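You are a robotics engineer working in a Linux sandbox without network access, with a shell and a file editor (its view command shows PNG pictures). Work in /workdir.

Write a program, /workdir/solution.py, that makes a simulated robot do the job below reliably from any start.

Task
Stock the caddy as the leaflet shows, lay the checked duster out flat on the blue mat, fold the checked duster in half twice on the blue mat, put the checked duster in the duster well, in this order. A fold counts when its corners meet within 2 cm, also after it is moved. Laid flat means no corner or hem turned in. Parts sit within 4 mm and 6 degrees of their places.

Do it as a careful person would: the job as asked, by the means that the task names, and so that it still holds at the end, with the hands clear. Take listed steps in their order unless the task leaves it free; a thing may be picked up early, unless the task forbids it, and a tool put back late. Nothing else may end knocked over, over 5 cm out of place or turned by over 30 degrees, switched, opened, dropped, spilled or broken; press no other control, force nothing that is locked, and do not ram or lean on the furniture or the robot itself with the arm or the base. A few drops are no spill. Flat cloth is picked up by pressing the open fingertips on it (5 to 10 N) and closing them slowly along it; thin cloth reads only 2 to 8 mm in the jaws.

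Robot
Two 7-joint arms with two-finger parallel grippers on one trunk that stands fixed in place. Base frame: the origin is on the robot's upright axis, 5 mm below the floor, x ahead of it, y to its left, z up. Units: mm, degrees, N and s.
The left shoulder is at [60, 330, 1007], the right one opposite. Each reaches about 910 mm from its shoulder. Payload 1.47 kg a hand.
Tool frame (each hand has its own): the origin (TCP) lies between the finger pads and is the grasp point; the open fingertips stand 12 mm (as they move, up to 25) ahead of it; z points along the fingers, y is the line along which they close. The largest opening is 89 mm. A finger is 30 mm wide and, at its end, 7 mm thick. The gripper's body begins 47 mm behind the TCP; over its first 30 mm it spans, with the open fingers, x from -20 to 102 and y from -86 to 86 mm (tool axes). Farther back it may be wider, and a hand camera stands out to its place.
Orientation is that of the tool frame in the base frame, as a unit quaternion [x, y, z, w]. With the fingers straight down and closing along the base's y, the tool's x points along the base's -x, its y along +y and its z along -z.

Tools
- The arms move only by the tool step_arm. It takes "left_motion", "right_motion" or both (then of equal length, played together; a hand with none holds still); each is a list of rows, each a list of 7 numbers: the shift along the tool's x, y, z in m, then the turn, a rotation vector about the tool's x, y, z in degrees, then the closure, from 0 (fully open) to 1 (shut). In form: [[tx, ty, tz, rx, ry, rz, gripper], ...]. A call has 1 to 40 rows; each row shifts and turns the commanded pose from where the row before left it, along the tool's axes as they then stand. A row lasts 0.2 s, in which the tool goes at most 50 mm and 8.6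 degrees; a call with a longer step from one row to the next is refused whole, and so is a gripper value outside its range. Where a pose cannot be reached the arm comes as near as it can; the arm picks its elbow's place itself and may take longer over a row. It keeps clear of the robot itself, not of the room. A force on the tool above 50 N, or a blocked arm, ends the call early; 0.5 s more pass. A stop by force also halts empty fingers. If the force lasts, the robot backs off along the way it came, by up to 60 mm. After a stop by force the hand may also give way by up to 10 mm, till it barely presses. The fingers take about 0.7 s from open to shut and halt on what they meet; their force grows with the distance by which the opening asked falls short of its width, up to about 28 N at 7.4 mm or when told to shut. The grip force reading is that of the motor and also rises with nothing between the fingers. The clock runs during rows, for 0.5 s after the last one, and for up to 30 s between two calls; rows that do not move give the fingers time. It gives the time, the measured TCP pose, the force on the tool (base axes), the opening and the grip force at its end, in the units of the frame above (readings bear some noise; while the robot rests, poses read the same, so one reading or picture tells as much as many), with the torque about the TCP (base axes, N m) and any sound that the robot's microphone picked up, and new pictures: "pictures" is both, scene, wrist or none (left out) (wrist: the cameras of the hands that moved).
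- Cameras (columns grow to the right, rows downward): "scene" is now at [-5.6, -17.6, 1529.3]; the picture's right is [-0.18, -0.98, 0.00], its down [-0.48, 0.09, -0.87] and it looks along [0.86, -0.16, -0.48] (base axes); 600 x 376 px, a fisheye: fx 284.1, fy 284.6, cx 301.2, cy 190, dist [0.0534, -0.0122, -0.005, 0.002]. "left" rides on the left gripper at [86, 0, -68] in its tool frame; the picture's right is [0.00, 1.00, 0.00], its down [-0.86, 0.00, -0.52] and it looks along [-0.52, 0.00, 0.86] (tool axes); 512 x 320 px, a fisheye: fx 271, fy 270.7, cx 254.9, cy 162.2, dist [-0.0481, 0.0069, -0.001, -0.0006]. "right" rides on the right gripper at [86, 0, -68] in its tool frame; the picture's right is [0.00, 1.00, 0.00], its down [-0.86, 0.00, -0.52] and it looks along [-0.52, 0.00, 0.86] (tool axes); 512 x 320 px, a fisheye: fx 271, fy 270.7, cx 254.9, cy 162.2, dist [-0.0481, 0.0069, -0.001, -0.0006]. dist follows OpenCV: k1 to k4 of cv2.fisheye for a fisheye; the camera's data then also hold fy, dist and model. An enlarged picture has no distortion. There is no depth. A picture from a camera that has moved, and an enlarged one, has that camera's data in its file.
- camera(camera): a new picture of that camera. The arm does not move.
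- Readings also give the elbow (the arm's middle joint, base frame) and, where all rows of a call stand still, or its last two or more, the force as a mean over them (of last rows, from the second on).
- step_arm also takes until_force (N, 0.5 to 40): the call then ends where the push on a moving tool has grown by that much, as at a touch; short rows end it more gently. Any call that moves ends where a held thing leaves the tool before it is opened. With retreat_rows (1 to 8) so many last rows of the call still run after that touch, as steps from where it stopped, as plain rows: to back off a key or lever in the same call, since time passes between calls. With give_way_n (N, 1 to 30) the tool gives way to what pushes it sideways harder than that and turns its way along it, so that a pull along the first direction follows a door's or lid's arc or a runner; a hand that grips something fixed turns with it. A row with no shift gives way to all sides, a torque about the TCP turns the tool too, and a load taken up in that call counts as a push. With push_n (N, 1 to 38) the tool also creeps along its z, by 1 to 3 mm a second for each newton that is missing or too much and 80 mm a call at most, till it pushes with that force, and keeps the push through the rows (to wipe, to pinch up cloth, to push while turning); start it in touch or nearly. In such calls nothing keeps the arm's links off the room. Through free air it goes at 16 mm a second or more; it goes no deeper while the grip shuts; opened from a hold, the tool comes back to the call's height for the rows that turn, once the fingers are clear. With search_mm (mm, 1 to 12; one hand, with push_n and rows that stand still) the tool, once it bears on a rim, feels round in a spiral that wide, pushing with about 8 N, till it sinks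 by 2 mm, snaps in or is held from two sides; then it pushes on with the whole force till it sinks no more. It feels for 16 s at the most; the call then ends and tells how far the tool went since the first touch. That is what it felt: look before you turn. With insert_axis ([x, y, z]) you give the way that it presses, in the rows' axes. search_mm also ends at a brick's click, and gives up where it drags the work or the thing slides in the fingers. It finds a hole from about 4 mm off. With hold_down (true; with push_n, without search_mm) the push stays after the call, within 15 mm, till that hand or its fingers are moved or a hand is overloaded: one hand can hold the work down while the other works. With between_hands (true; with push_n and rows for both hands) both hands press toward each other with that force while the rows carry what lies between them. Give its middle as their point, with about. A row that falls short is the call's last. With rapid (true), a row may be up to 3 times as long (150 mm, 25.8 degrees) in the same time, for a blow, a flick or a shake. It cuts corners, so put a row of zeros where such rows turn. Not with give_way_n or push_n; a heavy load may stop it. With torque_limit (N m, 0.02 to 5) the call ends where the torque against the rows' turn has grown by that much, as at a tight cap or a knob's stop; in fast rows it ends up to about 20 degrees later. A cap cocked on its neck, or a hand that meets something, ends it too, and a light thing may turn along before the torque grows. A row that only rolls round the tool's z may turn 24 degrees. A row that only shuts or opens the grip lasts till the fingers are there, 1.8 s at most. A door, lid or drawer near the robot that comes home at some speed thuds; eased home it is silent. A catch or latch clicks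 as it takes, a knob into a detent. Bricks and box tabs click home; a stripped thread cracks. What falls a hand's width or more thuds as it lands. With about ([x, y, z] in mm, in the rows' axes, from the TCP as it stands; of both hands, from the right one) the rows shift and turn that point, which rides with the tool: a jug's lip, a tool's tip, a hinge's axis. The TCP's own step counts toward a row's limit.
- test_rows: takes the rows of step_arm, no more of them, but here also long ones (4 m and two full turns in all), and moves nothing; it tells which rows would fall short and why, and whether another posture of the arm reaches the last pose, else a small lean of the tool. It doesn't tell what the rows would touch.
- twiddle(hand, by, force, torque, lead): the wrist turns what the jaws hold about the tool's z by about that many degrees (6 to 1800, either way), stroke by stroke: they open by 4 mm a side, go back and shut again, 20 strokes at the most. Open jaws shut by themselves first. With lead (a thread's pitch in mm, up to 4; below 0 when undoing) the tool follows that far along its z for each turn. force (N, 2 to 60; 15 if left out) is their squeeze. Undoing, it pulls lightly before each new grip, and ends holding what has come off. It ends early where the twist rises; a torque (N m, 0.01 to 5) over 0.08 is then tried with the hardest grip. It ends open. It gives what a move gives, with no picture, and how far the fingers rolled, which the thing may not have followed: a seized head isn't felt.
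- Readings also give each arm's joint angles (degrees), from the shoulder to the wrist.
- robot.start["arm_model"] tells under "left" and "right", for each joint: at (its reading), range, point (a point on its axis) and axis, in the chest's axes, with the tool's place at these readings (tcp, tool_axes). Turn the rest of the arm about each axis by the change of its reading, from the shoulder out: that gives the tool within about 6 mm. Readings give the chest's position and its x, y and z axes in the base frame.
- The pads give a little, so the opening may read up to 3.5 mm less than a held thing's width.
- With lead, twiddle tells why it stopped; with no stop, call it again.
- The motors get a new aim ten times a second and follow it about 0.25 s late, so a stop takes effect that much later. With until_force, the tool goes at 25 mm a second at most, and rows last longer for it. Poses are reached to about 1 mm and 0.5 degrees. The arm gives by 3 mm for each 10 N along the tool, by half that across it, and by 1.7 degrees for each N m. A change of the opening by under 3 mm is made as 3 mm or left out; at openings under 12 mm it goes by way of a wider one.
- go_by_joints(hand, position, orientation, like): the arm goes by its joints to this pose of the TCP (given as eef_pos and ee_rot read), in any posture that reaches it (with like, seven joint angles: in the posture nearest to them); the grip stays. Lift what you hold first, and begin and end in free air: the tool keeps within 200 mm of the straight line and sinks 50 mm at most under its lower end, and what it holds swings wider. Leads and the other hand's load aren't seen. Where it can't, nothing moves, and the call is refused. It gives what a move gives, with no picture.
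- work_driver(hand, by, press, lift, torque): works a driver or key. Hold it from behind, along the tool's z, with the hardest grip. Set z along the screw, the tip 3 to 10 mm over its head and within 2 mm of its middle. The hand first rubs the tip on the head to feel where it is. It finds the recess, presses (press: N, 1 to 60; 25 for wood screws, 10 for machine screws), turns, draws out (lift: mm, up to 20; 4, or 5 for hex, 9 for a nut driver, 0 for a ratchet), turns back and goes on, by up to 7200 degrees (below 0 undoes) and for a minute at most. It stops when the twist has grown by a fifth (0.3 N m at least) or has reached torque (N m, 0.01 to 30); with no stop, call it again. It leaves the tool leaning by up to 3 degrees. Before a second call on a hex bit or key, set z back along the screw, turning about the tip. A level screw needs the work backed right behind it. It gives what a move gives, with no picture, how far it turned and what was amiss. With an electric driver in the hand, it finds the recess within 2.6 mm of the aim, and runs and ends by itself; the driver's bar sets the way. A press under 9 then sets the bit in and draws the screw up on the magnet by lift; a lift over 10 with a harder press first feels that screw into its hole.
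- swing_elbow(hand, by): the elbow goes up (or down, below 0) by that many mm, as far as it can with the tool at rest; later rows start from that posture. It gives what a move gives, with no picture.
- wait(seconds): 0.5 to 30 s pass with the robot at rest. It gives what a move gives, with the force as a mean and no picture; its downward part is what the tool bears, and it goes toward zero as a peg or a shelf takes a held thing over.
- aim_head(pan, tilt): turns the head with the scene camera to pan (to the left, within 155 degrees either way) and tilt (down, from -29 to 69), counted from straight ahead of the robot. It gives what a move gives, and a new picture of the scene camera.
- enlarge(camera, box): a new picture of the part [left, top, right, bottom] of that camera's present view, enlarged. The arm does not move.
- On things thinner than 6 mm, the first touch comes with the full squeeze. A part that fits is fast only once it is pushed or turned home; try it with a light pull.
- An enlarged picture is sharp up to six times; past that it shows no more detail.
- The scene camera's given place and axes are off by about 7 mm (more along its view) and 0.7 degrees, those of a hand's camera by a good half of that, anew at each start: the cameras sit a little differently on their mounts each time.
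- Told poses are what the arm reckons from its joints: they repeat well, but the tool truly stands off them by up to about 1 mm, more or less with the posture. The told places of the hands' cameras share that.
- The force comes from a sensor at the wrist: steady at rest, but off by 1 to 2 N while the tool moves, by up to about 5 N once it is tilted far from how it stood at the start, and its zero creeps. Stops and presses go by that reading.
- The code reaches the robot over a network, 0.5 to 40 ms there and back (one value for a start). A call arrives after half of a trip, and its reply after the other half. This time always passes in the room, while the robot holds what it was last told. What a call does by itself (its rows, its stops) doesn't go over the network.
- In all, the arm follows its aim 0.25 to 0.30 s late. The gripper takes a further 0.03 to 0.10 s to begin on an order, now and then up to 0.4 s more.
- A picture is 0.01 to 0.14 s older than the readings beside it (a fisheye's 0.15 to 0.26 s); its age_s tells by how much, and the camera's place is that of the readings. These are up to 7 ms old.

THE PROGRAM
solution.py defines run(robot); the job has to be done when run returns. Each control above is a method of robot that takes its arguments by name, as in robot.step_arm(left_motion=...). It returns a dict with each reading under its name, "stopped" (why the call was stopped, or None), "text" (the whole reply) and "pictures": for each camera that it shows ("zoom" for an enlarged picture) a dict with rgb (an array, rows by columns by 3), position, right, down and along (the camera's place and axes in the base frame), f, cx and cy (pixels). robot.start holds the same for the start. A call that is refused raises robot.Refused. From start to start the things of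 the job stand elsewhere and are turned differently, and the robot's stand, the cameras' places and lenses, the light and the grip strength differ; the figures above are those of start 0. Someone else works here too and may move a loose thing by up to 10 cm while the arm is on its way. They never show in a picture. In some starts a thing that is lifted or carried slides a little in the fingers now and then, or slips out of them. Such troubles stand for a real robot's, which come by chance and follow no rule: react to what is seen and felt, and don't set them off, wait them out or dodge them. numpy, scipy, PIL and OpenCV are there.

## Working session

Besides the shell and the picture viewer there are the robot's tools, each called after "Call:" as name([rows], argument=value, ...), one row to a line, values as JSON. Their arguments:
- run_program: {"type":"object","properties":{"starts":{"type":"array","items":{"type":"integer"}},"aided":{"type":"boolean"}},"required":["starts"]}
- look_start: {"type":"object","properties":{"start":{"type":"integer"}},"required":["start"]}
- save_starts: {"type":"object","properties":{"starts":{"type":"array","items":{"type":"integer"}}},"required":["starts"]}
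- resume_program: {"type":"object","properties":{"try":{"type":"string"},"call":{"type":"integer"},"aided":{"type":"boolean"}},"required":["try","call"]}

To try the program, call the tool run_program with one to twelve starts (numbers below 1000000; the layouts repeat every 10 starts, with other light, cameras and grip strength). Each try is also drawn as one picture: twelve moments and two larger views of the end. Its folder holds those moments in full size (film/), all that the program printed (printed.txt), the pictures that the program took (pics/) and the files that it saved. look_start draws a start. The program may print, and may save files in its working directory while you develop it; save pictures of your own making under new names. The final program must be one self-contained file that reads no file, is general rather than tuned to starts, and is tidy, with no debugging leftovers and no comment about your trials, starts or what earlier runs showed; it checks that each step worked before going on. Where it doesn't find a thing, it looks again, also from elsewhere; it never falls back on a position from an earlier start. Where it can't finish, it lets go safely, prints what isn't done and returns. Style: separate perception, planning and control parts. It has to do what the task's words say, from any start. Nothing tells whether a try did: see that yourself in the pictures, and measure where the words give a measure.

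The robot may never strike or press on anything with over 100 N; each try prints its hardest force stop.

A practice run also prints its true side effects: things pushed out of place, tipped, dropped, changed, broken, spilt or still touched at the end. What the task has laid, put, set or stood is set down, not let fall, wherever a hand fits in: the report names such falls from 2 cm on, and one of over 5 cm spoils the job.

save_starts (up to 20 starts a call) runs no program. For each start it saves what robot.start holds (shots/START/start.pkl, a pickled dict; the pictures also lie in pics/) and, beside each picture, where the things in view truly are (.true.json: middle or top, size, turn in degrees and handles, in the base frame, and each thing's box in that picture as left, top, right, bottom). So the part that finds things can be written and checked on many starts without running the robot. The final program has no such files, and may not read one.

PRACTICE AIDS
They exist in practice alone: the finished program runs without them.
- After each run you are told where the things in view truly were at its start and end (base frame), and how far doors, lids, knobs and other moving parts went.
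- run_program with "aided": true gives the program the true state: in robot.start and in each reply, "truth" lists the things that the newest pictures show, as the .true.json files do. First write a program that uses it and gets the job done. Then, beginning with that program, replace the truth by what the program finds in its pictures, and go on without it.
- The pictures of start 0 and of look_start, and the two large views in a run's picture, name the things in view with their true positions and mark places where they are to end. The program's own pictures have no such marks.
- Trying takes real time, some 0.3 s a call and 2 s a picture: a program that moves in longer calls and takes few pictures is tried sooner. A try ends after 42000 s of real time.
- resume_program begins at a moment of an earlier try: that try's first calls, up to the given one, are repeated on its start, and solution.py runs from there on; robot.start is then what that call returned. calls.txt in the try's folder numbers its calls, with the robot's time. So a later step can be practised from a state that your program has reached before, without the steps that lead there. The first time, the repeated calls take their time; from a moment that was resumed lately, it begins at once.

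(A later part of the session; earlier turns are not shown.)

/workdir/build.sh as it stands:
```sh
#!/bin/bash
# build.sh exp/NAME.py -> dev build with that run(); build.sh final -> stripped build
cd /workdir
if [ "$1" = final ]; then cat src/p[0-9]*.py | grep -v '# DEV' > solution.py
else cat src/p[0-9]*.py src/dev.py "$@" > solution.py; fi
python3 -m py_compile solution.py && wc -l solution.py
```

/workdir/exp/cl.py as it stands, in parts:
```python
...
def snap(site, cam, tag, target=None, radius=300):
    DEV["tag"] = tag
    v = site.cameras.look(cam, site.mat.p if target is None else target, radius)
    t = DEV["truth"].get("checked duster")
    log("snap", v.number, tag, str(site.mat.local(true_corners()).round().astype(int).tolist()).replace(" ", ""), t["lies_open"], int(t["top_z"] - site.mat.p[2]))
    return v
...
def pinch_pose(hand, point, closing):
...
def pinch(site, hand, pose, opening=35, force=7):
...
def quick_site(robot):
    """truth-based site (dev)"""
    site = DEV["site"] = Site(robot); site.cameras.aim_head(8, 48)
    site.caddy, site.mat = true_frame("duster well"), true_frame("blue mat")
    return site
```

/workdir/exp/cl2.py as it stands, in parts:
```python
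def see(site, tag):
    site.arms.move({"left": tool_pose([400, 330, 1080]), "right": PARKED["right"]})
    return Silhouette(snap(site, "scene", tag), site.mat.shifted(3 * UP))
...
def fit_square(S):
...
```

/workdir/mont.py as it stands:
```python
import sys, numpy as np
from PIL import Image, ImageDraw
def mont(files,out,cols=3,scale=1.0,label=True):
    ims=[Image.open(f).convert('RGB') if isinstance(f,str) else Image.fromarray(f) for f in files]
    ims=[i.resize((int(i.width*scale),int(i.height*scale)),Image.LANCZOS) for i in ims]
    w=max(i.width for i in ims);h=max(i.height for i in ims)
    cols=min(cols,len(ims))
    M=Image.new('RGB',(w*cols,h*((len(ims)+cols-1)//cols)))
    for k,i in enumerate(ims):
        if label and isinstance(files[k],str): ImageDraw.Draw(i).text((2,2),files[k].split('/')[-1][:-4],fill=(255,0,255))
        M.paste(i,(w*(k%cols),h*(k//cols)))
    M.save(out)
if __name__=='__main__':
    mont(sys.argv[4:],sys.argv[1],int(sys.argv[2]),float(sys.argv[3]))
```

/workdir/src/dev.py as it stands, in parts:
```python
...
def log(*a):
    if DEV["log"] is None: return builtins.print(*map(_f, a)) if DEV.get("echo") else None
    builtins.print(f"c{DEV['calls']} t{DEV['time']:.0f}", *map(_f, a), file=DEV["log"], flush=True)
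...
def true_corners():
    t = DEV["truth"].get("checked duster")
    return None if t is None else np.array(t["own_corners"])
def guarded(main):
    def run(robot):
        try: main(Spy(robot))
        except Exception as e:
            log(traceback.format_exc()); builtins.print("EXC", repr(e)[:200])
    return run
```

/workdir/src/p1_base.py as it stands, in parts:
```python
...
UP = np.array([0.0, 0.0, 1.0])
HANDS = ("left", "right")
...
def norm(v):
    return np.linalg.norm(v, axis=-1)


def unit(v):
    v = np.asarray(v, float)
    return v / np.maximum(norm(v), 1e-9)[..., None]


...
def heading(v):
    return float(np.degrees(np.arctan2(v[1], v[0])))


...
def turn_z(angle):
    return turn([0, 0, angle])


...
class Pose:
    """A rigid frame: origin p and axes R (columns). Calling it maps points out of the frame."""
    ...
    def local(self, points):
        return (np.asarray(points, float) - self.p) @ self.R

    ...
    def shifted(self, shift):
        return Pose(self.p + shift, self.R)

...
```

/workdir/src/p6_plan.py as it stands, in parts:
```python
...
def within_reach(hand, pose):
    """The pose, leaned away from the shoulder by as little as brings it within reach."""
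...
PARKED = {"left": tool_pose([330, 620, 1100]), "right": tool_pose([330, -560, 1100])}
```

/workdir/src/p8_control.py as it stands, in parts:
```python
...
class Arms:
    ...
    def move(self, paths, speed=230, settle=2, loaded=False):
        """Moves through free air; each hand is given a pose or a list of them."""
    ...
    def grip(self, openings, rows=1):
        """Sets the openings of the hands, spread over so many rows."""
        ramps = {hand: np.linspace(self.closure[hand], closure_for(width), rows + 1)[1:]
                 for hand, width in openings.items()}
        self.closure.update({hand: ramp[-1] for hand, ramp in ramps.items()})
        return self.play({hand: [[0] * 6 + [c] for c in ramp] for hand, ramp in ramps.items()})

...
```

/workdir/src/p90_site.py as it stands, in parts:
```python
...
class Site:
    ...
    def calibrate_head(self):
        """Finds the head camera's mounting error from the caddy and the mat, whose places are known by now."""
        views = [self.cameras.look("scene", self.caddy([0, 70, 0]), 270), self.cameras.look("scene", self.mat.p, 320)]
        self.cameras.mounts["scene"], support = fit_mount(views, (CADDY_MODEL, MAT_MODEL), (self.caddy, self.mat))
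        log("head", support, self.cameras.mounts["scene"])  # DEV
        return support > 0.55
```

```bash
cd /workdir && cat src/p8_control.py src/p90_site.py src/dev.py lib.py
```

```text
# ======================================================================================
# Control: arms and cameras
# ======================================================================================

ROW_TIME, ROWS_PER_CALL, ROW_TURN = 0.2, 40, 8.0


def closure_for(opening):
    return float(np.clip(1 - opening / MAX_OPENING, 0, 1))


class Arms:
    """Moves the hands through tool poses given in the base frame."""

    def __init__(self, robot):
        self.robot, self.state = robot, dict(robot.start)
        self.closure = {hand: 1.0 if self.state[f"{hand}_grip_force"] > 5 else closure_for(self.opening(hand))
                        for hand in HANDS}
        self.aims = {}

    def pose(self, hand):
        return Pose(self.state[f"{hand}_eef_pos"], Rotation.from_quat(self.state[f"{hand}_ee_rot"]).as_matrix())

    def opening(self, hand):
        return float(self.state[f"{hand}_opening"])

    def force(self, hand):
        return vec(*self.state[f"{hand}_ft_force"])

    def shape(self, hand):
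        return [box.placed(self.pose(hand)) for box in hand_boxes(self.opening(hand))]

    def coordinates(self, hand):
        """Where the next rows begin: under a load that bends the arm, this is its last aim and not its reading."""
        roll = self.state[f"{hand}_joint angles"][6] * (1 if hand == "left" else -1)
        return tool_coordinates(hand, self.aims.pop(hand, self.pose(hand)), roll)

    def play(self, rows, **options):
        """Runs rows for one hand or both; gives the reason if they were stopped."""
        for first in range(0, max(map(len, rows.values())), ROWS_PER_CALL):
            motions = {f"{hand}_motion": np.array(r[first:first + ROWS_PER_CALL], float).tolist()
                       for hand, r in rows.items()}
            self.state.update(self.robot.step_arm(**motions, **options))
            if self.state["stopped"]:
                if "as much as was asked" not in self.state["stopped"]: log("   STOPPED:", self.state["stopped"][:150], [self.force(h) for h in rows])  # DEV
                return self.state["stopped"]
        return None

    def rows_along(self, paths, speed):
        """Rows that lead the hands through their waypoints in step with each other."""
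        knots = {hand: np.array([self.coordinates(hand), *(tool_coordinates(hand, pose) for pose in path)])
                 for hand, path in paths.items()}
        legs = np.array([np.diff(k, axis=0) for k in knots.values()])
        lengths = np.maximum(norm(legs[..., :3]) / (speed * ROW_TIME),
                             (np.abs(legs[..., 3]) + norm(legs[..., 4:])) / ROW_TURN).max(0)
        times = np.r_[0, np.cumsum(lengths + 1e-6)]
        ticks = np.linspace(0, times[-1], int(np.ceil(times[-1])) + 1)
        rows = {}
        for hand, knot in knots.items():
            poses = [tool_pose(c[:3], c[3], c[4:]) for c in np.array([np.interp(ticks, times, k) for k in knot.T]).T]
            steps = [a.inverse() * b for a, b in zip(poses, poses[1:])]
            rows[hand] = [[*s.p / 1000, *Rotation.from_matrix(s.R).as_rotvec(degrees=True), self.closure[hand]]
                          for s in steps]
        return rows

    def still(self, hand, count):
        return [[0] * 6 + [self.closure[hand]]] * count

    def move(self, paths, speed=230, settle=2, loaded=False):
        """Moves through free air; each hand is given a pose or a list of them."""
        paths = {hand: path if isinstance(path, list) else [path] for hand, path in paths.items()}
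        rows = self.rows_along(paths, speed)
        stopped = self.play({hand: r + self.still(hand, settle) for hand, r in rows.items()})
        if stopped:
            raise Trouble(f"a move was {stopped}")
        for hand, path in paths.items():
            miss, twist = norm(self.pose(hand).p - path[-1].p), angle_between(self.pose(hand).R, path[-1].R)
            if miss > 3 + 9 * loaded or twist > 1.5 + loaded: log("   off", hand, tool_coordinates(hand, path[-1]), miss, twist, spare_reach(hand, path[-1]), self.state[f"{hand}_joint angles"], self.state["text"][:300].split("time")[0])  # DEV
            if miss > 25 or twist > 8:
                raise Trouble(f"the {hand} hand fell short of its aim")
            if loaded:
                self.aims[hand] = path[-1]

    def touch(self, hand, pose, force, speed=25):
        """Moves slowly toward pose until the hand meets this force; tells whether it did."""
        return bool(self.play(self.rows_along({hand: [pose]}, speed), until_force=force))

    def grip(self, openings, rows=1):
        """Sets the openings of the hands, spread over so many rows."""
        ramps = {hand: np.linspace(self.closure[hand], closure_for(width), rows + 1)[1:]
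                 for hand, width in openings.items()}
        self.closure.update({hand: ramp[-1] for hand, ramp in ramps.items()})
        return self.play({hand: [[0] * 6 + [c] for c in ramp] for hand, ramp in ramps.items()})

    def press_and_shut(self, hand, force, rows=5):
        """Presses the fingertips straight down and closes them slowly along what they stand on."""
        pressing = self.still(hand, 4)
        closing = [[0] * 6 + [c] for c in np.linspace(self.closure[hand], 1, rows + 1)[1:]]
        self.closure[hand] = 1.0
        return self.play({hand: pressing + closing}, push_n=force, insert_axis=(-self.pose(hand).R[2]).tolist())


class Cameras:
    """Takes enlarged pictures and keeps what is known of each camera's mounting error and colour cast."""

    def __init__(self, robot, arms):
        self.robot, self.arms = robot, arms
        self.mounts = {name: np.zeros(6) for name in ("scene", *HANDS)}
        self.whites, self.lenses, self.places = {}, {}, {}
        for hand in HANDS:
            picture = robot.start["pictures"].get(hand) or robot.camera(camera=hand)["pictures"][hand]
            self.lenses[hand], self.places[hand] = picture, arms.pose(hand).inverse() * told_pose(picture)

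    def aim_head(self, pan, tilt):
        self.lenses["scene"] = self.robot.aim_head(pan=pan, tilt=tilt)["pictures"]["scene"]
        self.places["scene"] = told_pose(self.lenses["scene"])

    def look(self, name, target, radius):
        """An enlarged view of what lies within radius of target."""
        lens = self.lenses[name]
        local = (self.arms.pose(name) * self.places[name] if name in HANDS else self.places[name]).local(target)
        size = vec(*lens["rgb"].shape[1::-1])
        half = np.clip(lens["f"] * np.arctan2(radius, norm(local)), size[0] / 12, size[1] / 2)
        middle = np.clip(fisheye_pixel(lens, local), half, size - half)
        box = [int(round(v)) for v in (*(middle - half), *(middle + half))]
        picture = self.robot.enlarge(camera=name, box=box)["pictures"]["zoom"]
        view = View(picture, self.mounts[name], screens=[box for hand in HANDS for box in self.arms.shape(hand)])
        view.balance(self.whites.setdefault(name, white_point(view)))
        keep_view(name, picture, view, self)  # DEV
        return view


# ======================================================================================
# The job: finding the workplace
# ======================================================================================

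WORK_AHEAD = vec(700, 150, 755)


class Site:
    """The robot with its workplace: where the caddy and the mat are, and how the cameras sit."""

    def __init__(self, robot):
        self.arms = Arms(robot)
        self.cameras = Cameras(robot, self.arms)
        self.caddy = self.mat = None

    def survey(self):
        self.arms.move(PARKED)
        for pan, tilt in ((8, 48), (25, 44), (-12, 44)):
            self.cameras.aim_head(pan, tilt)
            view = self.cameras.look("scene", turn_z(pan - 8) @ WORK_AHEAD, 650)
            around, yaws = Pose(WORK_AHEAD), range(-20, 21, 2)
            self.caddy = match_model(view, CADDY_MODEL, around, (400, 800), (0,), yaws)
            self.mat = match_model(view, MAT_MODEL, around.shifted(TABLE_LEVEL * UP), (400, 900), (0,), yaws)
            if self.calibrate_hands() and self.calibrate_head():
                return
        raise Trouble("the caddy and the mat were not found")

    def calibrate_hands(self):
        """The left camera looks at the caddy and the right one at the mat, each from four sides."""
        frames = {"left": self.caddy * Pose([0, 130, 0]), "right": self.mat * Pose([0, 0, 65])}
        views = {hand: [] for hand in HANDS}
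        for at, yaw, lean in (((-70, -30, 200), -80, (10, -12)), ((-180, 0, 210), 0, (58, 0)),
                              ((-70, 30, 200), 80, (10, 12)), ((-60, 0, 200), 0, (25, 0))):
            self.arms.move({hand: within_reach(hand, frames[hand] * tool_pose(at, yaw, lean)) for hand in HANDS},
                           settle=3)
            for hand in HANDS:
                views[hand].append(self.cameras.look(hand, frames[hand].p, 300))
        supports = self.fit_hands(views)
        log("hands", supports, self.cameras.mounts, off_truth(self.caddy, "duster well"), off_truth(self.mat, "blue mat"))  # DEV
        self.arms.move(PARKED)
        return min(supports) > 0.55

    def fit_hands(self, views):
        mounts = self.cameras.mounts
        mounts["left"], self.caddy, first = calibrate(views["left"], CADDY_MODEL, self.caddy, 24)
        level = Pose([*self.mat.p[:2], self.caddy.p[2] + TABLE_LEVEL], self.mat.R)
        mounts["right"], self.mat, second = calibrate(views["right"], MAT_MODEL, level, 0)
        return first, second

    def calibrate_head(self):
        """Finds the head camera's mounting error from the caddy and the mat, whose places are known by now."""
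        views = [self.cameras.look("scene", self.caddy([0, 70, 0]), 270), self.cameras.look("scene", self.mat.p, 320)]
        self.cameras.mounts["scene"], support = fit_mount(views, (CADDY_MODEL, MAT_MODEL), (self.caddy, self.mat))
        log("head", support, self.cameras.mounts["scene"])  # DEV
        return support > 0.55


# ---------------- DEV ONLY ----------------
import pickle, builtins, time, traceback, os
np.set_printoptions(precision=1, suppress=True, linewidth=200)
DEV = dict(truth={}, time=0.0, calls=0, n=0, log=None, all=[])
def _f(a):
    if isinstance(a, (float, np.floating)): return f"{a:.2f}"
    if isinstance(a, Pose): return f"<{a.p} yaw {a.yaw:.1f} z {a.R[:,2].round(2).tolist()}>"
    if isinstance(a, (list, tuple)): return "[" + " ".join(_f(x) for x in a) + "]"
    if isinstance(a, dict): return "{" + " ".join(f"{k}:{_f(x)}" for k, x in a.items()) + "}"
    return str(a)
def log(*a):
    if DEV["log"] is None: return builtins.print(*map(_f, a)) if DEV.get("echo") else None
    builtins.print(f"c{DEV['calls']} t{DEV['time']:.0f}", *map(_f, a), file=DEV["log"], flush=True)
class Spy:
    def __init__(self, robot):
        self.robot, self.start, self.Refused = robot, robot.start, robot.Refused
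        DEV["log"] = open("log.txt", "w"); self.note(robot.start)
    def note(self, r):
        DEV["time"] = r.get("time", DEV["time"])
        if r.get("pictures") and r.get("truth"):
            DEV["all"] = r["truth"]
            for t in r["truth"]: DEV["truth"][t["name"]] = t
    def __getattr__(self, name):
        def call(**kw):
            r = getattr(self.robot, name)(**kw); DEV["calls"] += 1; self.note(r); return r
        return call
def keep_view(name, picture, view, cams):
    DEV["n"] += 1; view.number = DEV["n"]
    site = DEV.get("site")
    fr = {k: (f.p, f.R) for k, f in (("caddy", site.caddy), ("mat", site.mat)) if f is not None} if site else {}
    pic = dict(picture); pic["rgb"] = cv2.imencode(".png", picture["rgb"])[1]
    pickle.dump(dict(name=name, picture=pic, mount=cams.mounts[name], white=cams.whites[name], truth=DEV["all"], call=DEV["calls"], tag=DEV.get("tag"),
                     hands={h: (cams.arms.pose(h).p, cams.arms.pose(h).R, cams.arms.opening(h)) for h in HANDS}, **fr), open(f"v{DEV['n']:03d}.pkl", "wb"))
def true_frame(name):
    t = DEV["truth"].get(name)
    return t and Pose(t["top"], turn_z(t["yaw"] + 90))
def off_truth(frame, name):
    t = true_frame(name)
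    return None if t is None else np.r_[frame.p - t.p, wrap(frame.yaw - t.yaw)]
def true_corners():
    t = DEV["truth"].get("checked duster")
    return None if t is None else np.array(t["own_corners"])
def guarded(main):
    def run(robot):
        try: main(Spy(robot))
        except Exception as e:
            log(traceback.format_exc()); builtins.print("EXC", repr(e)[:200])
    return run
import glob,pickle,time,sys
for _f in sorted(glob.glob('/workdir/src/p[0-9]*.py'))+['/workdir/src/dev.py']: exec(compile(open(_f).read(),_f,'exec'))
from mont import mont
DEV['echo']=True
np.set_printoptions(precision=2,suppress=True,linewidth=170)
def load(s): return pickle.load(open(f'/workdir/runs/008_start{s}/views.pkl','rb'))
def tr(S,n): return [t for t in S['truth'] if t['name']==n]
def lv(f,n=None):
    """load a kept view: returns View with .d (dict), .caddy, .mat"""
    if n is not None: f=f'/workdir/runs/{f}/v{n:03d}.pkl'
    d=pickle.load(open(f,'rb')); p=d['picture']; p['rgb']=cv2.imdecode(p['rgb'],1)
    v=View(p,d['mount'],d['white'],[b.placed(Pose(a,R)) for a,R,o in d['hands'].values() for b in hand_boxes(o)])
    v.d=d; v.caddy=Pose(*d['caddy']) if 'caddy' in d else None; v.mat=Pose(*d['mat']) if 'mat' in d else None; v.img=p['rgb']; v.file=f
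    return v
def draw_rims(v,frame,rims,img=None,col=(255,0,255)):
    img=v.img.copy() if img is None else img
    for r in rims:
        for u in v.project(frame(r.points()[0])): cv2.circle(img,(int(u[0]*8),int(u[1]*8)),8,col,-1,cv2.LINE_AA,3)
    return img
def grey(a): return np.dstack([np.clip(a*255,0,255).astype(np.uint8)]*3)
def tf(v,name):
    t=[t for t in v.d['truth'] if t['name']==name]
    return Pose(t[0]['top'],turn_z(t[0]['yaw']+90)) if t else None
def tk(v):
    t=[t for t in v.d['truth'] if t['name']=='checked duster']
    return np.array(t[0]['own_corners']) if t else np.zeros((0,3))
def draw_sil(S,K=(),lines=False,tips=None):
    im=grey(.4+S.lines*8) if lines else np.clip(S.rgb*200/max(1,np.percentile(S.rgb,98)),0,255).astype(np.uint8)
    px=lambda p:tuple(int(round(a)) for a in S.pixels_at(p))
    for t in S.tips() if tips is None else tips:
        for d in (t.onward,t.backward): cv2.line(im,px(t.p),px(t.p+30*d),(255,0,255),1,cv2.LINE_AA)
        cv2.putText(im,f'{t.trueness:.2f}',px(t.p-22*t.inward+[4,-16,0]),0,.5,(255,255,255),1)
    for k in K: cv2.circle(im,px(S.view.on_level(S.view.project(k),S.frame.p[2])),5,(0,255,0),1)
    return im[70:520,70:590]
```

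```bash
cd /workdir && cat exp/cl.py exp/cl2.py exp/e4.py exp/e5.py exp/e6.py; cat show.py ortho.py; ls runs shots
```

```text
HALF = vec(260, 330)
def plan_img(site, view):
    return view.plan(view.rgb, site.mat, HALF, 1.0)
def cloth_mask(site, view):
    P = cv2.GaussianBlur(plan_img(site, view), (0, 0), 1)
    m = ((P[..., 0] - P[..., 2]) > 0.22 * (P[..., 0] + P[..., 2]) + 2).astype(np.uint8)
    m[:65] = 0; m[455:] = 0; m[:, 575:] = 0; m[:, :80] = 0
    cs = cv2.findContours(m, cv2.RETR_EXTERNAL, cv2.CHAIN_APPROX_NONE)[0]
    c = max(cs, key=cv2.contourArea)[:, 0, ::-1] - HALF
    return site.mat(np.c_[c, np.zeros(len(c))])
def snap(site, cam, tag, target=None, radius=300):
    DEV["tag"] = tag
    v = site.cameras.look(cam, site.mat.p if target is None else target, radius)
    t = DEV["truth"].get("checked duster")
    log("snap", v.number, tag, str(site.mat.local(true_corners()).round().astype(int).tolist()).replace(" ", ""), t["lies_open"], int(t["top_z"] - site.mat.p[2]))
    return v
def tip_pose(point, yaw, lean):
    R = tool_pose(point, yaw, lean).R
    return Pose(point - R @ [-13 * np.clip(R[2, 0] / 0.17, -1, 1), 0, 25], R)
def pinch_pose(hand, point, closing):
    best = None
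    for d in range(-90, 91, 10):
        for yaw in (closing + d + 90, closing + d - 90):
            for tilt in range(-45, 46, 5):
                p = tip_pose(point, yaw, tilt * toward(yaw))
                cost = abs(d) + abs(tilt) * 1.5 + 0.1 * abs(wrist_roll(hand, p))
                if reachable(hand, p) and (best is None or cost < best[0]): best = cost, p
def pinch(site, hand, pose, opening=35, force=7):
    A = site.arms
    A.closure[hand] = closure_for(opening)
    A.move({hand: [pose.shifted(90 * UP), pose.shifted(10 * UP)]})
    A.touch(hand, pose.shifted(-8 * UP), 3, speed=12)
    z0 = A.pose(hand).p[2] - pose.p[2]; f0 = A.force(hand)
    A.press_and_shut(hand, force)
    z1 = A.pose(hand).p[2] - pose.p[2]; f1 = A.force(hand)
    A.play(A.rows_along({hand: [pose.shifted(20 * UP)]}, 60))
    log("pinch", hand, tool_coordinates(hand, pose)[3:].round(), z0, "op", A.opening(hand))
    return A.opening(hand) > 0.7
def at(site, hand, xyz, yaw=0, lean=(0, 0)):
    return within_reach(hand, site.mat * tool_pose(xyz, yaw, lean))
def inward(contour, p, r=35):
    k = norm(contour - p).argmin(); n = len(contour)
    return unit(unit(contour[(k + r) % n] - contour[k]) + unit(contour[k - r] - contour[k]))
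def release(site, hands, opening=30):
    A = site.arms
    A.grip({h: opening for h in hands})
    A.move({h: A.pose(h).shifted(80 * UP) for h in hands}, speed=120)
def quick_site(robot):
    """truth-based site (dev)"""
    site = DEV["site"] = Site(robot); site.cameras.aim_head(8, 48)
    site.caddy, site.mat = true_frame("duster well"), true_frame("blue mat")
    return site
def see(site, tag):
    site.arms.move({"left": tool_pose([400, 330, 1080]), "right": PARKED["right"]})
    return Silhouette(snap(site, "scene", tag), site.mat.shifted(3 * UP))
def take(site, hand, tip, inset=22, opening=36):
    for k in range(3):
        p = tip.p + (inset + 6 * k) * tip.inward; p[2] = site.mat.p[2]
        pose = pinch_pose(hand, p, heading(tip.inward))
        if pose is None: raise Trouble("out of reach")
        if pinch(site, hand, pose, opening + 6 * k): return pose
    raise Trouble("no pinch")
def extreme(S, d):
    return S.tip_at(int((S.outline @ d).argmax()))
def spread(site, tips, way):
    A, M = site.arms, site.mat
    P = {h: take(site, h, t) if t else A.pose(h) for h, t in tips.items()}
    gap = min(norm(P["left"].p - P["right"].p), 240); rot = wrap(90 - heading(P["left"].p - P["right"].p))
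    yaw = {h: float(np.clip(wrap(P[h].yaw + rot), -150, 100) if h == "left" else np.clip(wrap(P[h].yaw + rot), -120, 130)) for h in HANDS}
    x0 = -60
    A.move({h: [within_reach(h, P[h].shifted(100 * UP)), at(site, h, (x0, y, 330), yaw[h])] for h, y in (("left", 190), ("right", 190 - gap))}, speed=160)
    A.touch("right", at(site, "right", (x0, -240, 330), yaw["right"]), 5)
    width = norm(A.pose("left")([0, 0, 20]) - A.pose("right")([0, 0, 20])); y = M.local(A.pose("right").p)[1]
    log("width", width, A.force("right"), A.opening("left"), A.opening("right"))
    snap(site, "scene", "taut", M([x0, 30, 170]))
    if way < 0: path = ((140, 330), (80, 275), (-130, 55), (-150, 35)) if width < 290 else ((140, 250), (80, 190), (-50, 55), (-70, 35))
    else: path = ((-190, 330), (-130, 275), (90, 55), (110, 35)) if width < 290 else ((-180, 250), (-120, 190), (20, 55), (40, 35))
    A.move({h: [at(site, h, (x, yy, z), yaw[h]) for x, z in path] for h, yy in (("left", 190), ("right", y + 5))}, speed=130, loaded=True)
    A.grip({h: 22 for h in HANDS})
    A.move({h: within_reach(h, A.pose(h).shifted(120 * UP + M.R[:, 1] * s * 15)) for h, s in (("left", 1), ("right", -1))}, speed=150)
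    return width, {h: A.pose(h).p for h in HANDS}

def fit_square(S):
    pts = S.frame.local(S.outline)[:, :2]
    Q = cv2.boxPoints(cv2.minAreaRect(pts.astype(np.float32))).astype(float)
    if cv2.contourArea(Q.astype(np.float32), True) < 0: Q = Q[::-1]
    for it in range(3):
        lines = []
        for a, b in zip(Q, np.roll(Q, -1, 0)):
            u = unit(b - a); t = (pts - a) @ u / norm(b - a); off = (pts - a) @ [-u[1], u[0]]
            sel = pts[(t > .2) & (t < .8) & (abs(off) < 50)]
            vx, vy, x, y = cv2.fitLine(sel.astype(np.float32), cv2.DIST_HUBER, 0, .01, .01).ravel()
            lines.append(np.cross([x, y, 1], [x + vx, y + vy, 1]))
        Q = np.array([np.cross(lines[i - 1], lines[i]) for i in range(4)], float); Q = Q[:, :2] / Q[:, 2:]
    Q = np.roll(Q, -int((Q @ [1, 1]).argmin()), 0)
    return S.frame(np.c_[Q, np.zeros(4)])   # near-right, far-right, far-left, near-left
def iron(site, start, d, force=4, w0=14, w1=80):
    A = site.arms; start = vec(*start[:2], site.mat.p[2])
    opts = [(h, pinch_pose(h, start + d * (w1 - w0) / 2, heading(d))) for h in HANDS]
    hand, pose = min([(h, p) for h, p in opts if p], key=lambda o: -abs(o[1].R[:, 1] @ d) + o[1].R[2, 2] - 1e-5 * spare_reach(*o))
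    s = np.sign(pose.R[:, 1] @ d); pose = pose.shifted(-s * pose.R[:, 1] * (w1 - w0) / 2)
    other = HANDS[hand == "left"]
    A.closure[hand] = closure_for(w0)
    A.move({hand: within_reach(hand, pose.shifted(90 * UP)), other: tool_pose([400, 330 if other == "left" else -500, 1080])})
    A.move({hand: pose.shifted(10 * UP)}, speed=100)
    A.touch(hand, pose.shifted(-8 * UP), 3, speed=12)
    ws = np.linspace(w0, w1, 9); down = -pose.R[2]
    rows = A.still(hand, 3) + [[*(vec(0, s * (b - a) / 2, fingertip_lead(a) - fingertip_lead(b)) / 1000), 0, 0, 0, closure_for(b)] for a, b in zip(ws, ws[1:])]
    A.closure[hand] = closure_for(w1)
    A.play({hand: rows}, push_n=force, insert_axis=down.tolist())
    log("iron", hand, tool_coordinates(hand, pose)[3:].round(), A.force(hand), A.opening(hand))
    A.play(A.rows_along({hand: [within_reach(hand, A.pose(hand).shifted(80 * UP))]}, 150))
def see(site, tag):
    site.arms.move({"left": tool_pose([400, 330, 1080]), "right": PARKED["right"]})
    return Silhouette(snap(site, "scene", tag), site.mat.shifted(3 * UP))
def take(site, hand, tip, inset=22, opening=36):
    for k in range(3):
        p = tip.p + (inset + 6 * k) * tip.inward; p[2] = site.mat.p[2]
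        pose = pinch_pose(hand, p, heading(tip.inward))
        if pose is None: raise Trouble("out of reach")
        if pinch(site, hand, pose, opening + 6 * k): return pose
    raise Trouble("no pinch")
def extreme(S, d):
    return S.tip_at(int((S.outline @ d).argmax()))
def spread(site, tips, way):
    A, M = site.arms, site.mat
    P = {h: take(site, h, t) if t else A.pose(h) for h, t in tips.items()}
    gap = min(norm(P["left"].p - P["right"].p), 240); rot = wrap(90 - heading(P["left"].p - P["right"].p))
    yaw = {h: float(np.clip(wrap(P[h].yaw + rot), -150, 100) if h == "left" else np.clip(wrap(P[h].yaw + rot), -120, 130)) for h in HANDS}
    x0 = -60
    A.move({h: [within_reach(h, P[h].shifted(100 * UP)), at(site, h, (x0, y, 330), yaw[h])] for h, y in (("left", 190), ("right", 190 - gap))}, speed=160)
    A.touch("right", at(site, "right", (x0, -240, 330), yaw["right"]), 5)
    width = norm(A.pose("left")([0, 0, 20]) - A.pose("right")([0, 0, 20])); y = M.local(A.pose("right").p)[1]
    log("width", width, A.force("right"), A.opening("left"), A.opening("right"))
    snap(site, "scene", "taut", M([x0, 30, 170]))
    if way < 0: path = ((140, 330), (80, 275), (-130, 55), (-150, 35)) if width < 290 else ((140, 250), (80, 190), (-50, 55), (-70, 35))
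    else: path = ((-190, 330), (-130, 275), (90, 55), (110, 35)) if width < 290 else ((-180, 250), (-120, 190), (20, 55), (40, 35))
    A.move({h: [at(site, h, (x, yy, z), yaw[h]) for x, z in path] for h, yy in (("left", 190), ("right", y + 5))}, speed=130, loaded=True)
    A.grip({h: 22 for h in HANDS})
    A.move({h: within_reach(h, A.pose(h).shifted(120 * UP + M.R[:, 1] * s * 15)) for h, s in (("left", 1), ("right", -1))}, speed=150)
    return width, {h: A.pose(h).p for h in HANDS}
@guarded
def run(robot):
    site = quick_site(robot); A = site.arms; M = site.mat; X, Y = M.R[:, 0], M.R[:, 1]
    A.move(PARKED); site.calibrate_head()
    S = see(site, "heap")
    t = extreme(S, -X); take(site, "right", t, 18, 45)
    A.move({"right": [within_reach("right", A.pose("right").shifted(200 * UP)), at(site, "right", (-60, 250, 430))]}, speed=180)
    A.move({"right": [at(site, "right", (-60, 190, 370)), at(site, "right", (-60, -40, 160)), at(site, "right", (-60, -150, 60))]}, speed=140)
    S = Silhouette(snap(site, "scene", "tail"), site.mat.shifted(3 * UP))
    spread(site, {"left": extreme(S, Y), "right": None}, -1)
    S = see(site, "s1")
    spread(site, {"left": extreme(S, Y - .4 * X), "right": extreme(S, X + .2 * Y)}, 1)
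    S = see(site, "s2")
    spread(site, {"left": extreme(S, Y - X), "right": extreme(S, -X - Y)}, -1)
    S = see(site, "s3")
@guarded
def run(robot):
    site = quick_site(robot); A = site.arms; M = site.mat; X, Y = M.R[:, 0], M.R[:, 1]
    A.move(PARKED); site.calibrate_head()
    S = see(site, "s")
    for k in range(2):
        Q = fit_square(S); log(norm(Q - np.roll(Q, 1, 0)))
        for q in Q:
            d = unit(q - Q.mean(0)); iron(site, q - 75 * d, d)
        S = see(site, "s")
def take_at(site, hand, p, yaw, opening, tilt=None):
    p = vec(*p[:2], site.mat.p[2])
    for t in ([tilt] if tilt is not None else sorted(range(-48, 49, 3), key=abs)):
        pose = tip_pose(p, yaw, t * toward(yaw))
        if reachable(hand, pose): break
    pinch(site, hand, pose, opening)
    snap(site, hand, "held", site.arms.pose(hand)([0, 0, 25]), 70)
    return pose
def tip_at(site, hand, xyz, yaw=0, lean=(0, 0)):
    """shut fingertips at xyz (mat frame), leaned as needed"""
    for a in range(0, 80, 2):
        P = site.mat(xyz); R = leaning(a * toward(azimuth(hand, P))) @ (site.mat * tool_pose(xyz, yaw, lean)).R
        pose = Pose(P - 25 * R[:, 2], R)
        if spare_reach(hand, pose) > 3: break
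    return pose
def main(robot):
    site = quick_site(robot); A = site.arms; M = site.mat; X, Y = M.R[:, 0], M.R[:, 1]
    A.move(PARKED); site.calibrate_head()
    S = see(site, "s"); Q = fit_square(S)
    take_at(site, "left", Q[2] - 12 * X - 16 * Y, M.yaw, 32)
    take_at(site, "right", Q[1] - 12 * X + 16 * Y, M.yaw, 32)
    w = norm(Q[2] - Q[1]) - 32; y0 = M.local(Q[2])[1] - 16
    path = ((30, y0, 100), (-100, y0, 270), (-250, 150, 290), (-250, 150, 200), (-150, 150, 90), (60, 150, 25), (100, 150, 8))
    A.move({h: [tip_at(site, h, (x, y - dy, z)) for x, y, z in path] for h, dy in (("left", 0), ("right", w + 3))}, speed=150, loaded=True)
    snap(site, "scene", "down"); log(A.force("left"), A.force("right"), A.opening("left"), A.opening("right"))
    A.grip({h: 16 for h in HANDS})
    A.move({h: [A.pose(h).shifted(25 * X), within_reach(h, A.pose(h).shifted(100 * UP))] for h in HANDS}, speed=100)
    S = see(site, "s"); Q = fit_square(S); log(M.local(Q))
    take_at(site, "left", Q[3] + 12 * X - 16 * Y, M.yaw, 32)
    take_at(site, "right", Q[0] + 12 * X + 16 * Y, M.yaw, 32)
    L = M.local(Q); paths = {}
    for h, a, b, s in (("left", L[3], L[2], -1), ("right", L[0], L[1], 1)):
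        a = a + [12, s * 16, -3]; b = b + [-5, s * 16, -3]
        paths[h] = [tip_at(site, h, a + (b - a) * t + [0, 0, z]) for t, z in ((.15, 55), (.4, 100), (.6, 100), (.85, 55), (1, 10))]
    A.move(paths, speed=110)
    snap(site, "scene", "down")
    for h in HANDS: snap(site, h, "held", A.pose(h)([0, 0, 25]), 70)
    A.grip({h: 16 for h in HANDS})
    A.move({h: [A.pose(h).shifted(25 * X), within_reach(h, A.pose(h).shifted(100 * UP))] for h in HANDS}, speed=100)
    S = see(site, "s")
run = guarded(main)
"""show.py run_glob scale tags... : montage of kept views (rows = runs)"""
import sys,glob,pickle,cv2,numpy as np
from mont import mont
pat,scale,tags=sys.argv[1],float(sys.argv[2]),sys.argv[3:]
cols=None
if tags and tags[0].startswith('cols='): cols=int(tags.pop(0)[5:])
rows=[]
for r in sorted(glob.glob('/workdir/runs/'+pat)):
    row=[]
    for f in sorted(glob.glob(r+'/v[0-9]*.pkl')):
        d=pickle.load(open(f,'rb')); n=int(f[-7:-4])
        if (not tags and d['tag']) or d['tag'] in tags or str(n) in tags or any('-' in t and t[0].isdigit() and int(t.split('-')[0])<=n<=int(t.split('-')[1]) for t in tags):
            im=cv2.imdecode(d['picture']['rgb'],1); im=cv2.resize(im,(int(600*scale),)*2,interpolation=cv2.INTER_AREA)
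            im=np.clip(im*min(2.0,200/np.percentile(im,98)),0,255).astype(np.uint8)
            cv2.putText(im,f"{r.split('start')[-1]}:{n} {d['tag']}",(2,12),0,.42,(255,0,255),1); row.append(im)
    if row: rows.append(row)
if cols: mont(sum(rows,[]),'/workdir/tmp/a.png',cols)
else:
    n=max(map(len,rows)); mont(sum([r+[r[0]*0]*(n-len(r)) for r in rows],[]),'/workdir/tmp/a.png',n)
"""ortho.py scale cols run:n ... : plan views round the cloth"""
import sys; sys.path.insert(0,'/workdir')
from lib import *
sc=float(sys.argv[1]); ims=[]
for a in sys.argv[3:]:
    r,ns=a.split(':')
    for n in ns.split(','):
        for rr in sorted(glob.glob('/workdir/runs/'+r)):
          fs=[f'{rr}/v{int(n):03d}.pkl'] if n.isdigit() else [f for f in sorted(glob.glob(rr+'/v[0-9]*.pkl')) if pickle.load(open(f,'rb'))['tag']==n]
          for f in fs:
            v=lv(f); S=Silhouette(v,v.mat.shifted(2*UP)); o=v.mat.local(S.outline); c=(o.max(0)+o.min(0))/2; h=np.ptp(o,axis=0)[:2]/2+18
            F=v.mat*Pose(c,turn_z(180)); im=v.plan(v.rgb,F,h,1/sc); im=np.clip(im*220/np.percentile(im,99),0,255).astype(np.uint8)
            for i,k in enumerate(tk(v)):
                u=((F.local(k)[:2]+h)*sc)[::-1].astype(int); cv2.circle(im,tuple(map(int,u)),4,(0,255,0),1)
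            cv2.putText(im,rr.split('/')[-1].replace('_start',':')+':'+f[-6:-4],(2,12),0,.42,(255,255,255),1); ims.append(im)
mont(ims,'/workdir/tmp/a.png',int(sys.argv[2]))
runs:
002_start1
003_start0
004_start0
004_start4
004_start8
004_start9
005_start4
006_start4
007_start0
007_start1
007_start3
007_start5
007_start8
007_start9
008_start0
008_start1
008_start2
008_start3
008_start4
008_start5
008_start6
008_start7
008_start8
008_start9
009_start0
010_start10
010_start11
010_start12
010_start13
010_start14
010_start15
010_start16
010_start17
010_start18
010_start19
011_start3
011_start5
011_start6
011_start7
012_start6
013_start1
013_start3
013_start5
013_start6
014_start5
015_start5

shots:
0
1
10
11
12
13
14
15
16
17
18
19
2
3
4
5
6
7
8
9
```

View /workdir/start0/pics/000_scene.png

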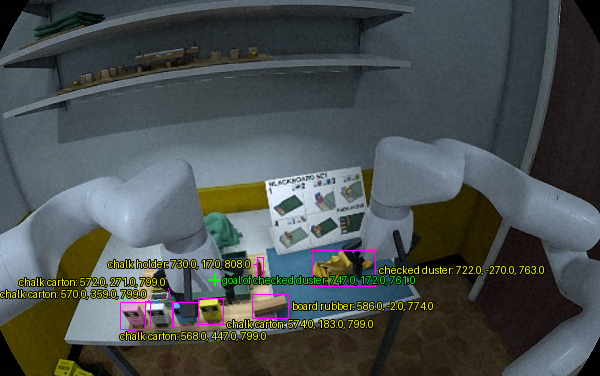

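```bash
cd /workdir && cat runs/015_start5/log.txt | cut -c1-260; cat runs/015_start5/calls.txt | tail -30 | cut -c1-120; ls runs/015_start5 runs/013_start5; cat shots/0/pics/000_scene.true.json | head -c 5000
```

```text
c6 t255 head 0.73 [ 5.9  0.3  2.6 -0.7 -0.4 -0. ]
c8 t258 snap 3 s [[-198,167,1],[-216,-116,-3],[60,-103,1],[66,177,2]] 0.92 15
c9 t262    off left [750.7  44.6 775.6   5.    9.    0.8] 3.12 0.20 1.98 [28.30 69.50 -12.30 42.50 7.80 60.80 26.40] 
c12 t272 pinch left [5. 9. 1.] 2.04 op 8.10
c13 t272 snap 4 held [[-197,168,1],[-213,-111,0],[67,-94,1],[56,167,23]] 0.92 26
c17 t287 pinch right [5. 0. 0.] 2.00 op 5.10
c18 t287 snap 5 held [[-192,160,1],[-199,-122,1],[64,-90,5],[56,166,23]] 0.89 26
c20 t295 snap 6 down [[-188,129,1],[-159,-152,1],[120,-106,1],[86,151,16]] 0.93 16
c20 t295 [ 0.6 -3.2 -0.3] [-1.   3.6  0.9] 4.30 5.70
c22 t297    off left [779.7  38.3 870.8   5.   16.6  -6.8] 101.74 2.00 7.36 [22.80 82.10 -7.20 22.20 8.10 60.00 24.70] 
c22 t297 Traceback (most recent call last):
  File "solution.py", line 1145, in run
    try: main(Spy(robot))
         ~~~~^^^^^^^^^^^^
  File "solution.py", line 1289, in main
    A.move({h: [A.pose(h).shifted(25 * X), within_reach(h, A.pose(h).shifted(100 * UP))] for h in HANDS}, speed=100)
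    ~~~~~~^^^^^^^^^^^^^^^^^^^^^^^^^^^^^^^^^^^^^^^^^^^^^^^^^^^^^^^^^^^^^^^^^^^^^^^^^^^^^^^^^^^^^^^^^^^^^^^^^^^^^^^^^^
  File "solution.py", line 991, in move
    raise Trouble(f"the {hand} hand fell short of its aim")
<run_path>.Trouble: the left hand fell short of its aim

106 236.9 s step_arm
107 240.4 s step_arm
108 242.2 s step_arm
109 243.9 s step_arm
110 246.7 s step_arm
111 247.8 s step_arm
112 251.8 s step_arm
113 251.8 s enlarge
114 251.8 s camera
115 251.8 s camera
116 252.9 s aim_head
117 255.2 s step_arm
118 255.2 s enlarge
119 255.3 s enlarge
120 258.3 s step_arm
121 258.3 s enlarge
122 262.0 s step_arm
123 263.8 s step_arm
124 271.1 s step_arm
125 272.3 s step_arm
126 272.3 s enlarge
127 276.3 s step_arm
128 278.0 s step_arm
129 286.0 s step_arm
130 287.1 s step_arm
131 287.1 s enlarge
132 294.6 s step_arm
133 294.6 s enlarge
134 295.6 s step_arm
135 296.6 s step_arm
runs/013_start5:
calls.txt
film
film.png
log.txt
pics
printed.txt
solution.py
v001.pkl
v002.pkl
v003.pkl
v004.pkl
v005.pkl
v006.pkl
v007.pkl
v008.pkl
v009.pkl
v010.pkl

runs/015_start5:
calls.txt
film
film.png
log.txt
pics
printed.txt
solution.py
v001.pkl
v002.pkl
v003.pkl
v004.pkl
v005.pkl
v006.pkl
{"time_s": 0.0, "things": [{"name": "chalk carton", "centre": [568.0, 447.0, 799.0], "size": [58.0, 24.0, 85.0], "yaw": -89.0, "tilt": 0, "foot_top_z": [756.0, 841.0], "box": [120, 302, 150, 329]}, {"name": "chalk carton", "centre": [570.0, 359.0, 799.0], "size": [58.0, 24.0, 85.0], "yaw": -89.0, "tilt": 0, "foot_top_z": [756.0, 841.0], "box": [145, 301, 173, 329]}, {"name": "chalk carton", "centre": [572.0, 271.0, 799.0], "size": [58.0, 24.0, 85.0], "yaw": -89.0, "tilt": 0, "foot_top_z": [756.0, 841.0], "box": [172, 302, 198, 327]}, {"name": "chalk carton", "centre": [574.0, 183.0, 799.0], "size": [58.0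, 24.0, 85.0], "yaw": -89.0, "tilt": 0, "foot_top_z": [756.0, 841.0], "box": [198, 298, 223, 324]}, {"name": "board rubber", "centre": [586.0, -2.0, 774.0], "size": [36.0, 110.0, 36.0], "yaw": 9.0, "tilt": 0, "foot_top_z": [756.0, 792.0], "box": [252, 294, 288, 318]}, {"name": "chalk holder", "centre": [730.0, 17.0, 808.0], "size": [16.0, 16.0, 104.0], "yaw": -89.0, "tilt": 0, "foot_top_z": [756.0, 860.0], "box": [257, 257, 263, 276]}, {"name": "checked duster", "centre": [722.0, -270.0, 763.0], "corners": [[727.0, -176.0, 759.0], [643.0, -245.0, 762.0], [730.0, -417.0, 746.0], [757.0, -409.0, 746.0]], "top_z": 801.0, "own_corners": [[716.0, -217.0, 746.0], [643.0, -245.0, 762.0], [757.0, -409.0, 746.0], [777.0, -230.0, 748.0]], "lies_open": 0.25, "box": [312, 250, 375, 286]}, {"name": "blue mat", "top": [723.0, -257.0, 745.0], "size": [480.0, 380.0], "yaw": -89.0}, {"name": "duster well", "top": [747.0, 172.0, 761.0], "size": [210.0, 210.0], "yaw": -89.0}]}
```

```bash
cd /workdir && python3 - <<'E'
import re
s=open('src/p8_control.py').read()
s=s.replace("""        paths = {hand: path if isinstance(path, list) else [path] for hand, path in paths.items()}
""","""        paths = {hand: [within_reach(hand, pose) for pose in (path if isinstance(path, list) else [path])]
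                 for hand, path in paths.items()}
""")
s=s.replace('"""Moves through free air; each hand is given a pose or a list of them."""','"""Moves through free air; each hand is given a pose or a list of them, and leans where it must."""')
open('src/p8_control.py','w').write(s)
E
cat > exp/e7.py <<'E'
def corner_near(site, p):
    K = true_corners(); return K[norm(K - p).argmin()]
def main(robot):
    site = quick_site(robot); A = site.arms; M = site.mat; X, Y = M.R[:, 0], M.R[:, 1]
    A.move({h: A.pose(h).shifted(100 * UP) for h in HANDS}, speed=100)
    A.move(PARKED); site.calibrate_head()
    S = see(site, "s"); Q = fit_square(S); log(M.local(Q))
    tests = [("left", 3, 16, 8), ("right", 0, 22, 8), ("left", 3, 22, 13), ("right", 0, 30, 8), ("right", 1, 30, 14), ("left", 3, 40, 10)]
    for hand, k, opening, inset in tests:
        d = unit(Q.mean(0) - Q[k]); c = corner_near(site, Q[k]); p = c + inset * d; p[2] = M.p[2]
        F = Pose(p, turn_z(heading(d)))
        pose = pinch_pose(hand, p, heading(d))
        pinch(site, hand, pose, opening)
        A.move({hand: pose.shifted(50 * UP + 15 * d)}, speed=100)
        snap(site, hand, f"{opening}/{inset}", A.pose(hand)([0, 0, 25]), 60)
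        log("TEST", hand, k, opening, inset, "op", A.opening(hand), "corner-tip", F.R.T @ (corner_near(site, p + 50 * UP) - A.pose(hand)([0, 0, 25])))
        A.move({hand: pose.shifted(4 * UP - 3 * d)}, speed=80)
        A.grip({hand: 16})
        A.move({hand: pose.shifted(60 * UP)}, speed=100)
        snap(site, hand, "after", p, 60)
        log("   moved", F.R.T @ (corner_near(site, c) - c))
    S = see(site, "s")
run = guarded(main)
E
./build.sh exp/cl.py exp/cl2.py exp/e7.py
```

```text
1286 solution.py
```

Call:
resume_program(try="015_start5", call=134, aided=true)

```text
start 5: the program ran to its end; ended at 413 s after 71 calls; force stops 0; side effects: none; picture: runs/016_start5/film.png
truly, at the start (base frame, mm): chalk carton middle [503.0, 570.0, 793.0], turned -85.0 degrees; chalk carton middle [510.0, 482.0, 793.0], turned -85.0 degrees; chalk carton middle [518.0, 395.0, 793.0], turned -85.0 degrees; chalk carton middle [525.0, 307.0, 793.0], turned -85.0 degrees; board rubber middle [534.0, 188.0, 768.0], turned 5.0 degrees; chalk holder middle [691.0, 150.0, 802.0], turned -85.0 degrees; checked duster middle [763.0, -131.0, 754.0], its own corners [[708.0, -100.0, 740.0], [682.0, -174.0, 755.0], [863.0, -171.0, 740.0], [773.0, -61.0, 740.0]], 29% lying open; blue mat top [700.0, -124.0, 739.0], turned -85.0 degrees; duster well top [698.0, 306.0, 755.0], turned -85.0 degrees; caddy kit board middle [645.0, 373.0, 757.0], turned -85.0 degrees; blackboard caddy middle [693.0, 377.0, 768.0], turned -85.0 degrees
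truly, at the end (base frame, mm): chalk carton middle [503.0, 570.0, 793.0], turned -85.0 degrees; chalk carton middle [510.0, 482.0, 793.0], turned -85.0 degrees; chalk carton middle [518.0, 395.0, 793.0], turned -85.0 degrees; chalk carton middle [525.0, 307.0, 793.0], turned -85.0 degrees; board rubber middle [534.0, 188.0, 768.0], turned 5.0 degrees; chalk holder middle [691.0, 150.0, 802.0], turned -85.0 degrees; checked duster middle [643.0, -128.0, 741.0], its own corners [[493.0, -25.0, 740.0], [539.0, -290.0, 740.0], [802.0, -219.0, 740.0], [748.0, 36.0, 753.0]], 93% lying open; blue mat top [700.0, -124.0, 739.0], turned -85.0 degrees; duster well top [698.0, 306.0, 755.0], turned -85.0 degrees; caddy kit board middle [645.0, 373.0, 757.0], turned -85.0 degrees; blackboard caddy middle [693.0, 377.0, 768.0], turned -85.0 degrees
```

```bash
cd /workdir; grep -v snap runs/016_start5/log.txt | cut -c1-200; python3 show.py '016*' .42 cols=6
```

```text
c7 t303 head 0.97 [ 5.7  0.5  2.3 -0.7 -0.4  0. ]
c9 t306 [[-164.8 -161.4    3. ]
 [ 124.5 -117.2    3. ]
 [  92.2  167.6    3. ]
 [-183.7  125.8    3. ]]
c13 t321 pinch left [-124.    0.    0.] 2.50 op 0.00
c15 t323 TEST left 3 16 8 op 0.00 corner-tip [-22.   -0.1 -48.4]
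c19 t327    moved [ 1.1 -1.7  0. ]
c23 t340 pinch right [-34.   0.   0.] 2.30 op 1.90
c25 t342 TEST right 0 22 8 op 1.90 corner-tip [-0.7  0.2 -0.2]
c29 t346    moved [-0.8 -0.6  0. ]
c33 t359 pinch left [-124.    0.    0.] 2.20 op 0.00
c35 t360 TEST left 3 22 13 op 0.00 corner-tip [-30.6  -0.4 -49.1]
c39 t365    moved [-2.2 -0.3  0. ]
c43 t372 pinch right [-34.   0.   0.] 1.60 op 1.90
c45 t374 TEST right 0 30 8 op 1.90 corner-tip [-0.2  0.3  1.1]
c49 t378    moved [-8.6  0.3  0. ]
c53 t389 pinch right [57.  8. 13.] 1.49 op 1.90
c55 t391 TEST right 1 30 14 op 1.90 corner-tip [ 0.  11.9 -3.9]
c59 t395    moved [-2.8  0.6  0. ]
c63 t403 pinch left [-124.    0.    0.] 1.10 op 1.90
c65 t404 TEST left 3 40 10 op 1.90 corner-tip [-0.4  1.1  0.8]
c69 t409    moved [-13.6   4.1   0. ]
c70 t413    off left [ 400.  330. 1080.    0.    0.    0.] 3.17 0.47 225.16 [6.70 -27.70 -5.00 124.70 -2.60 82.80 2.80] 
```

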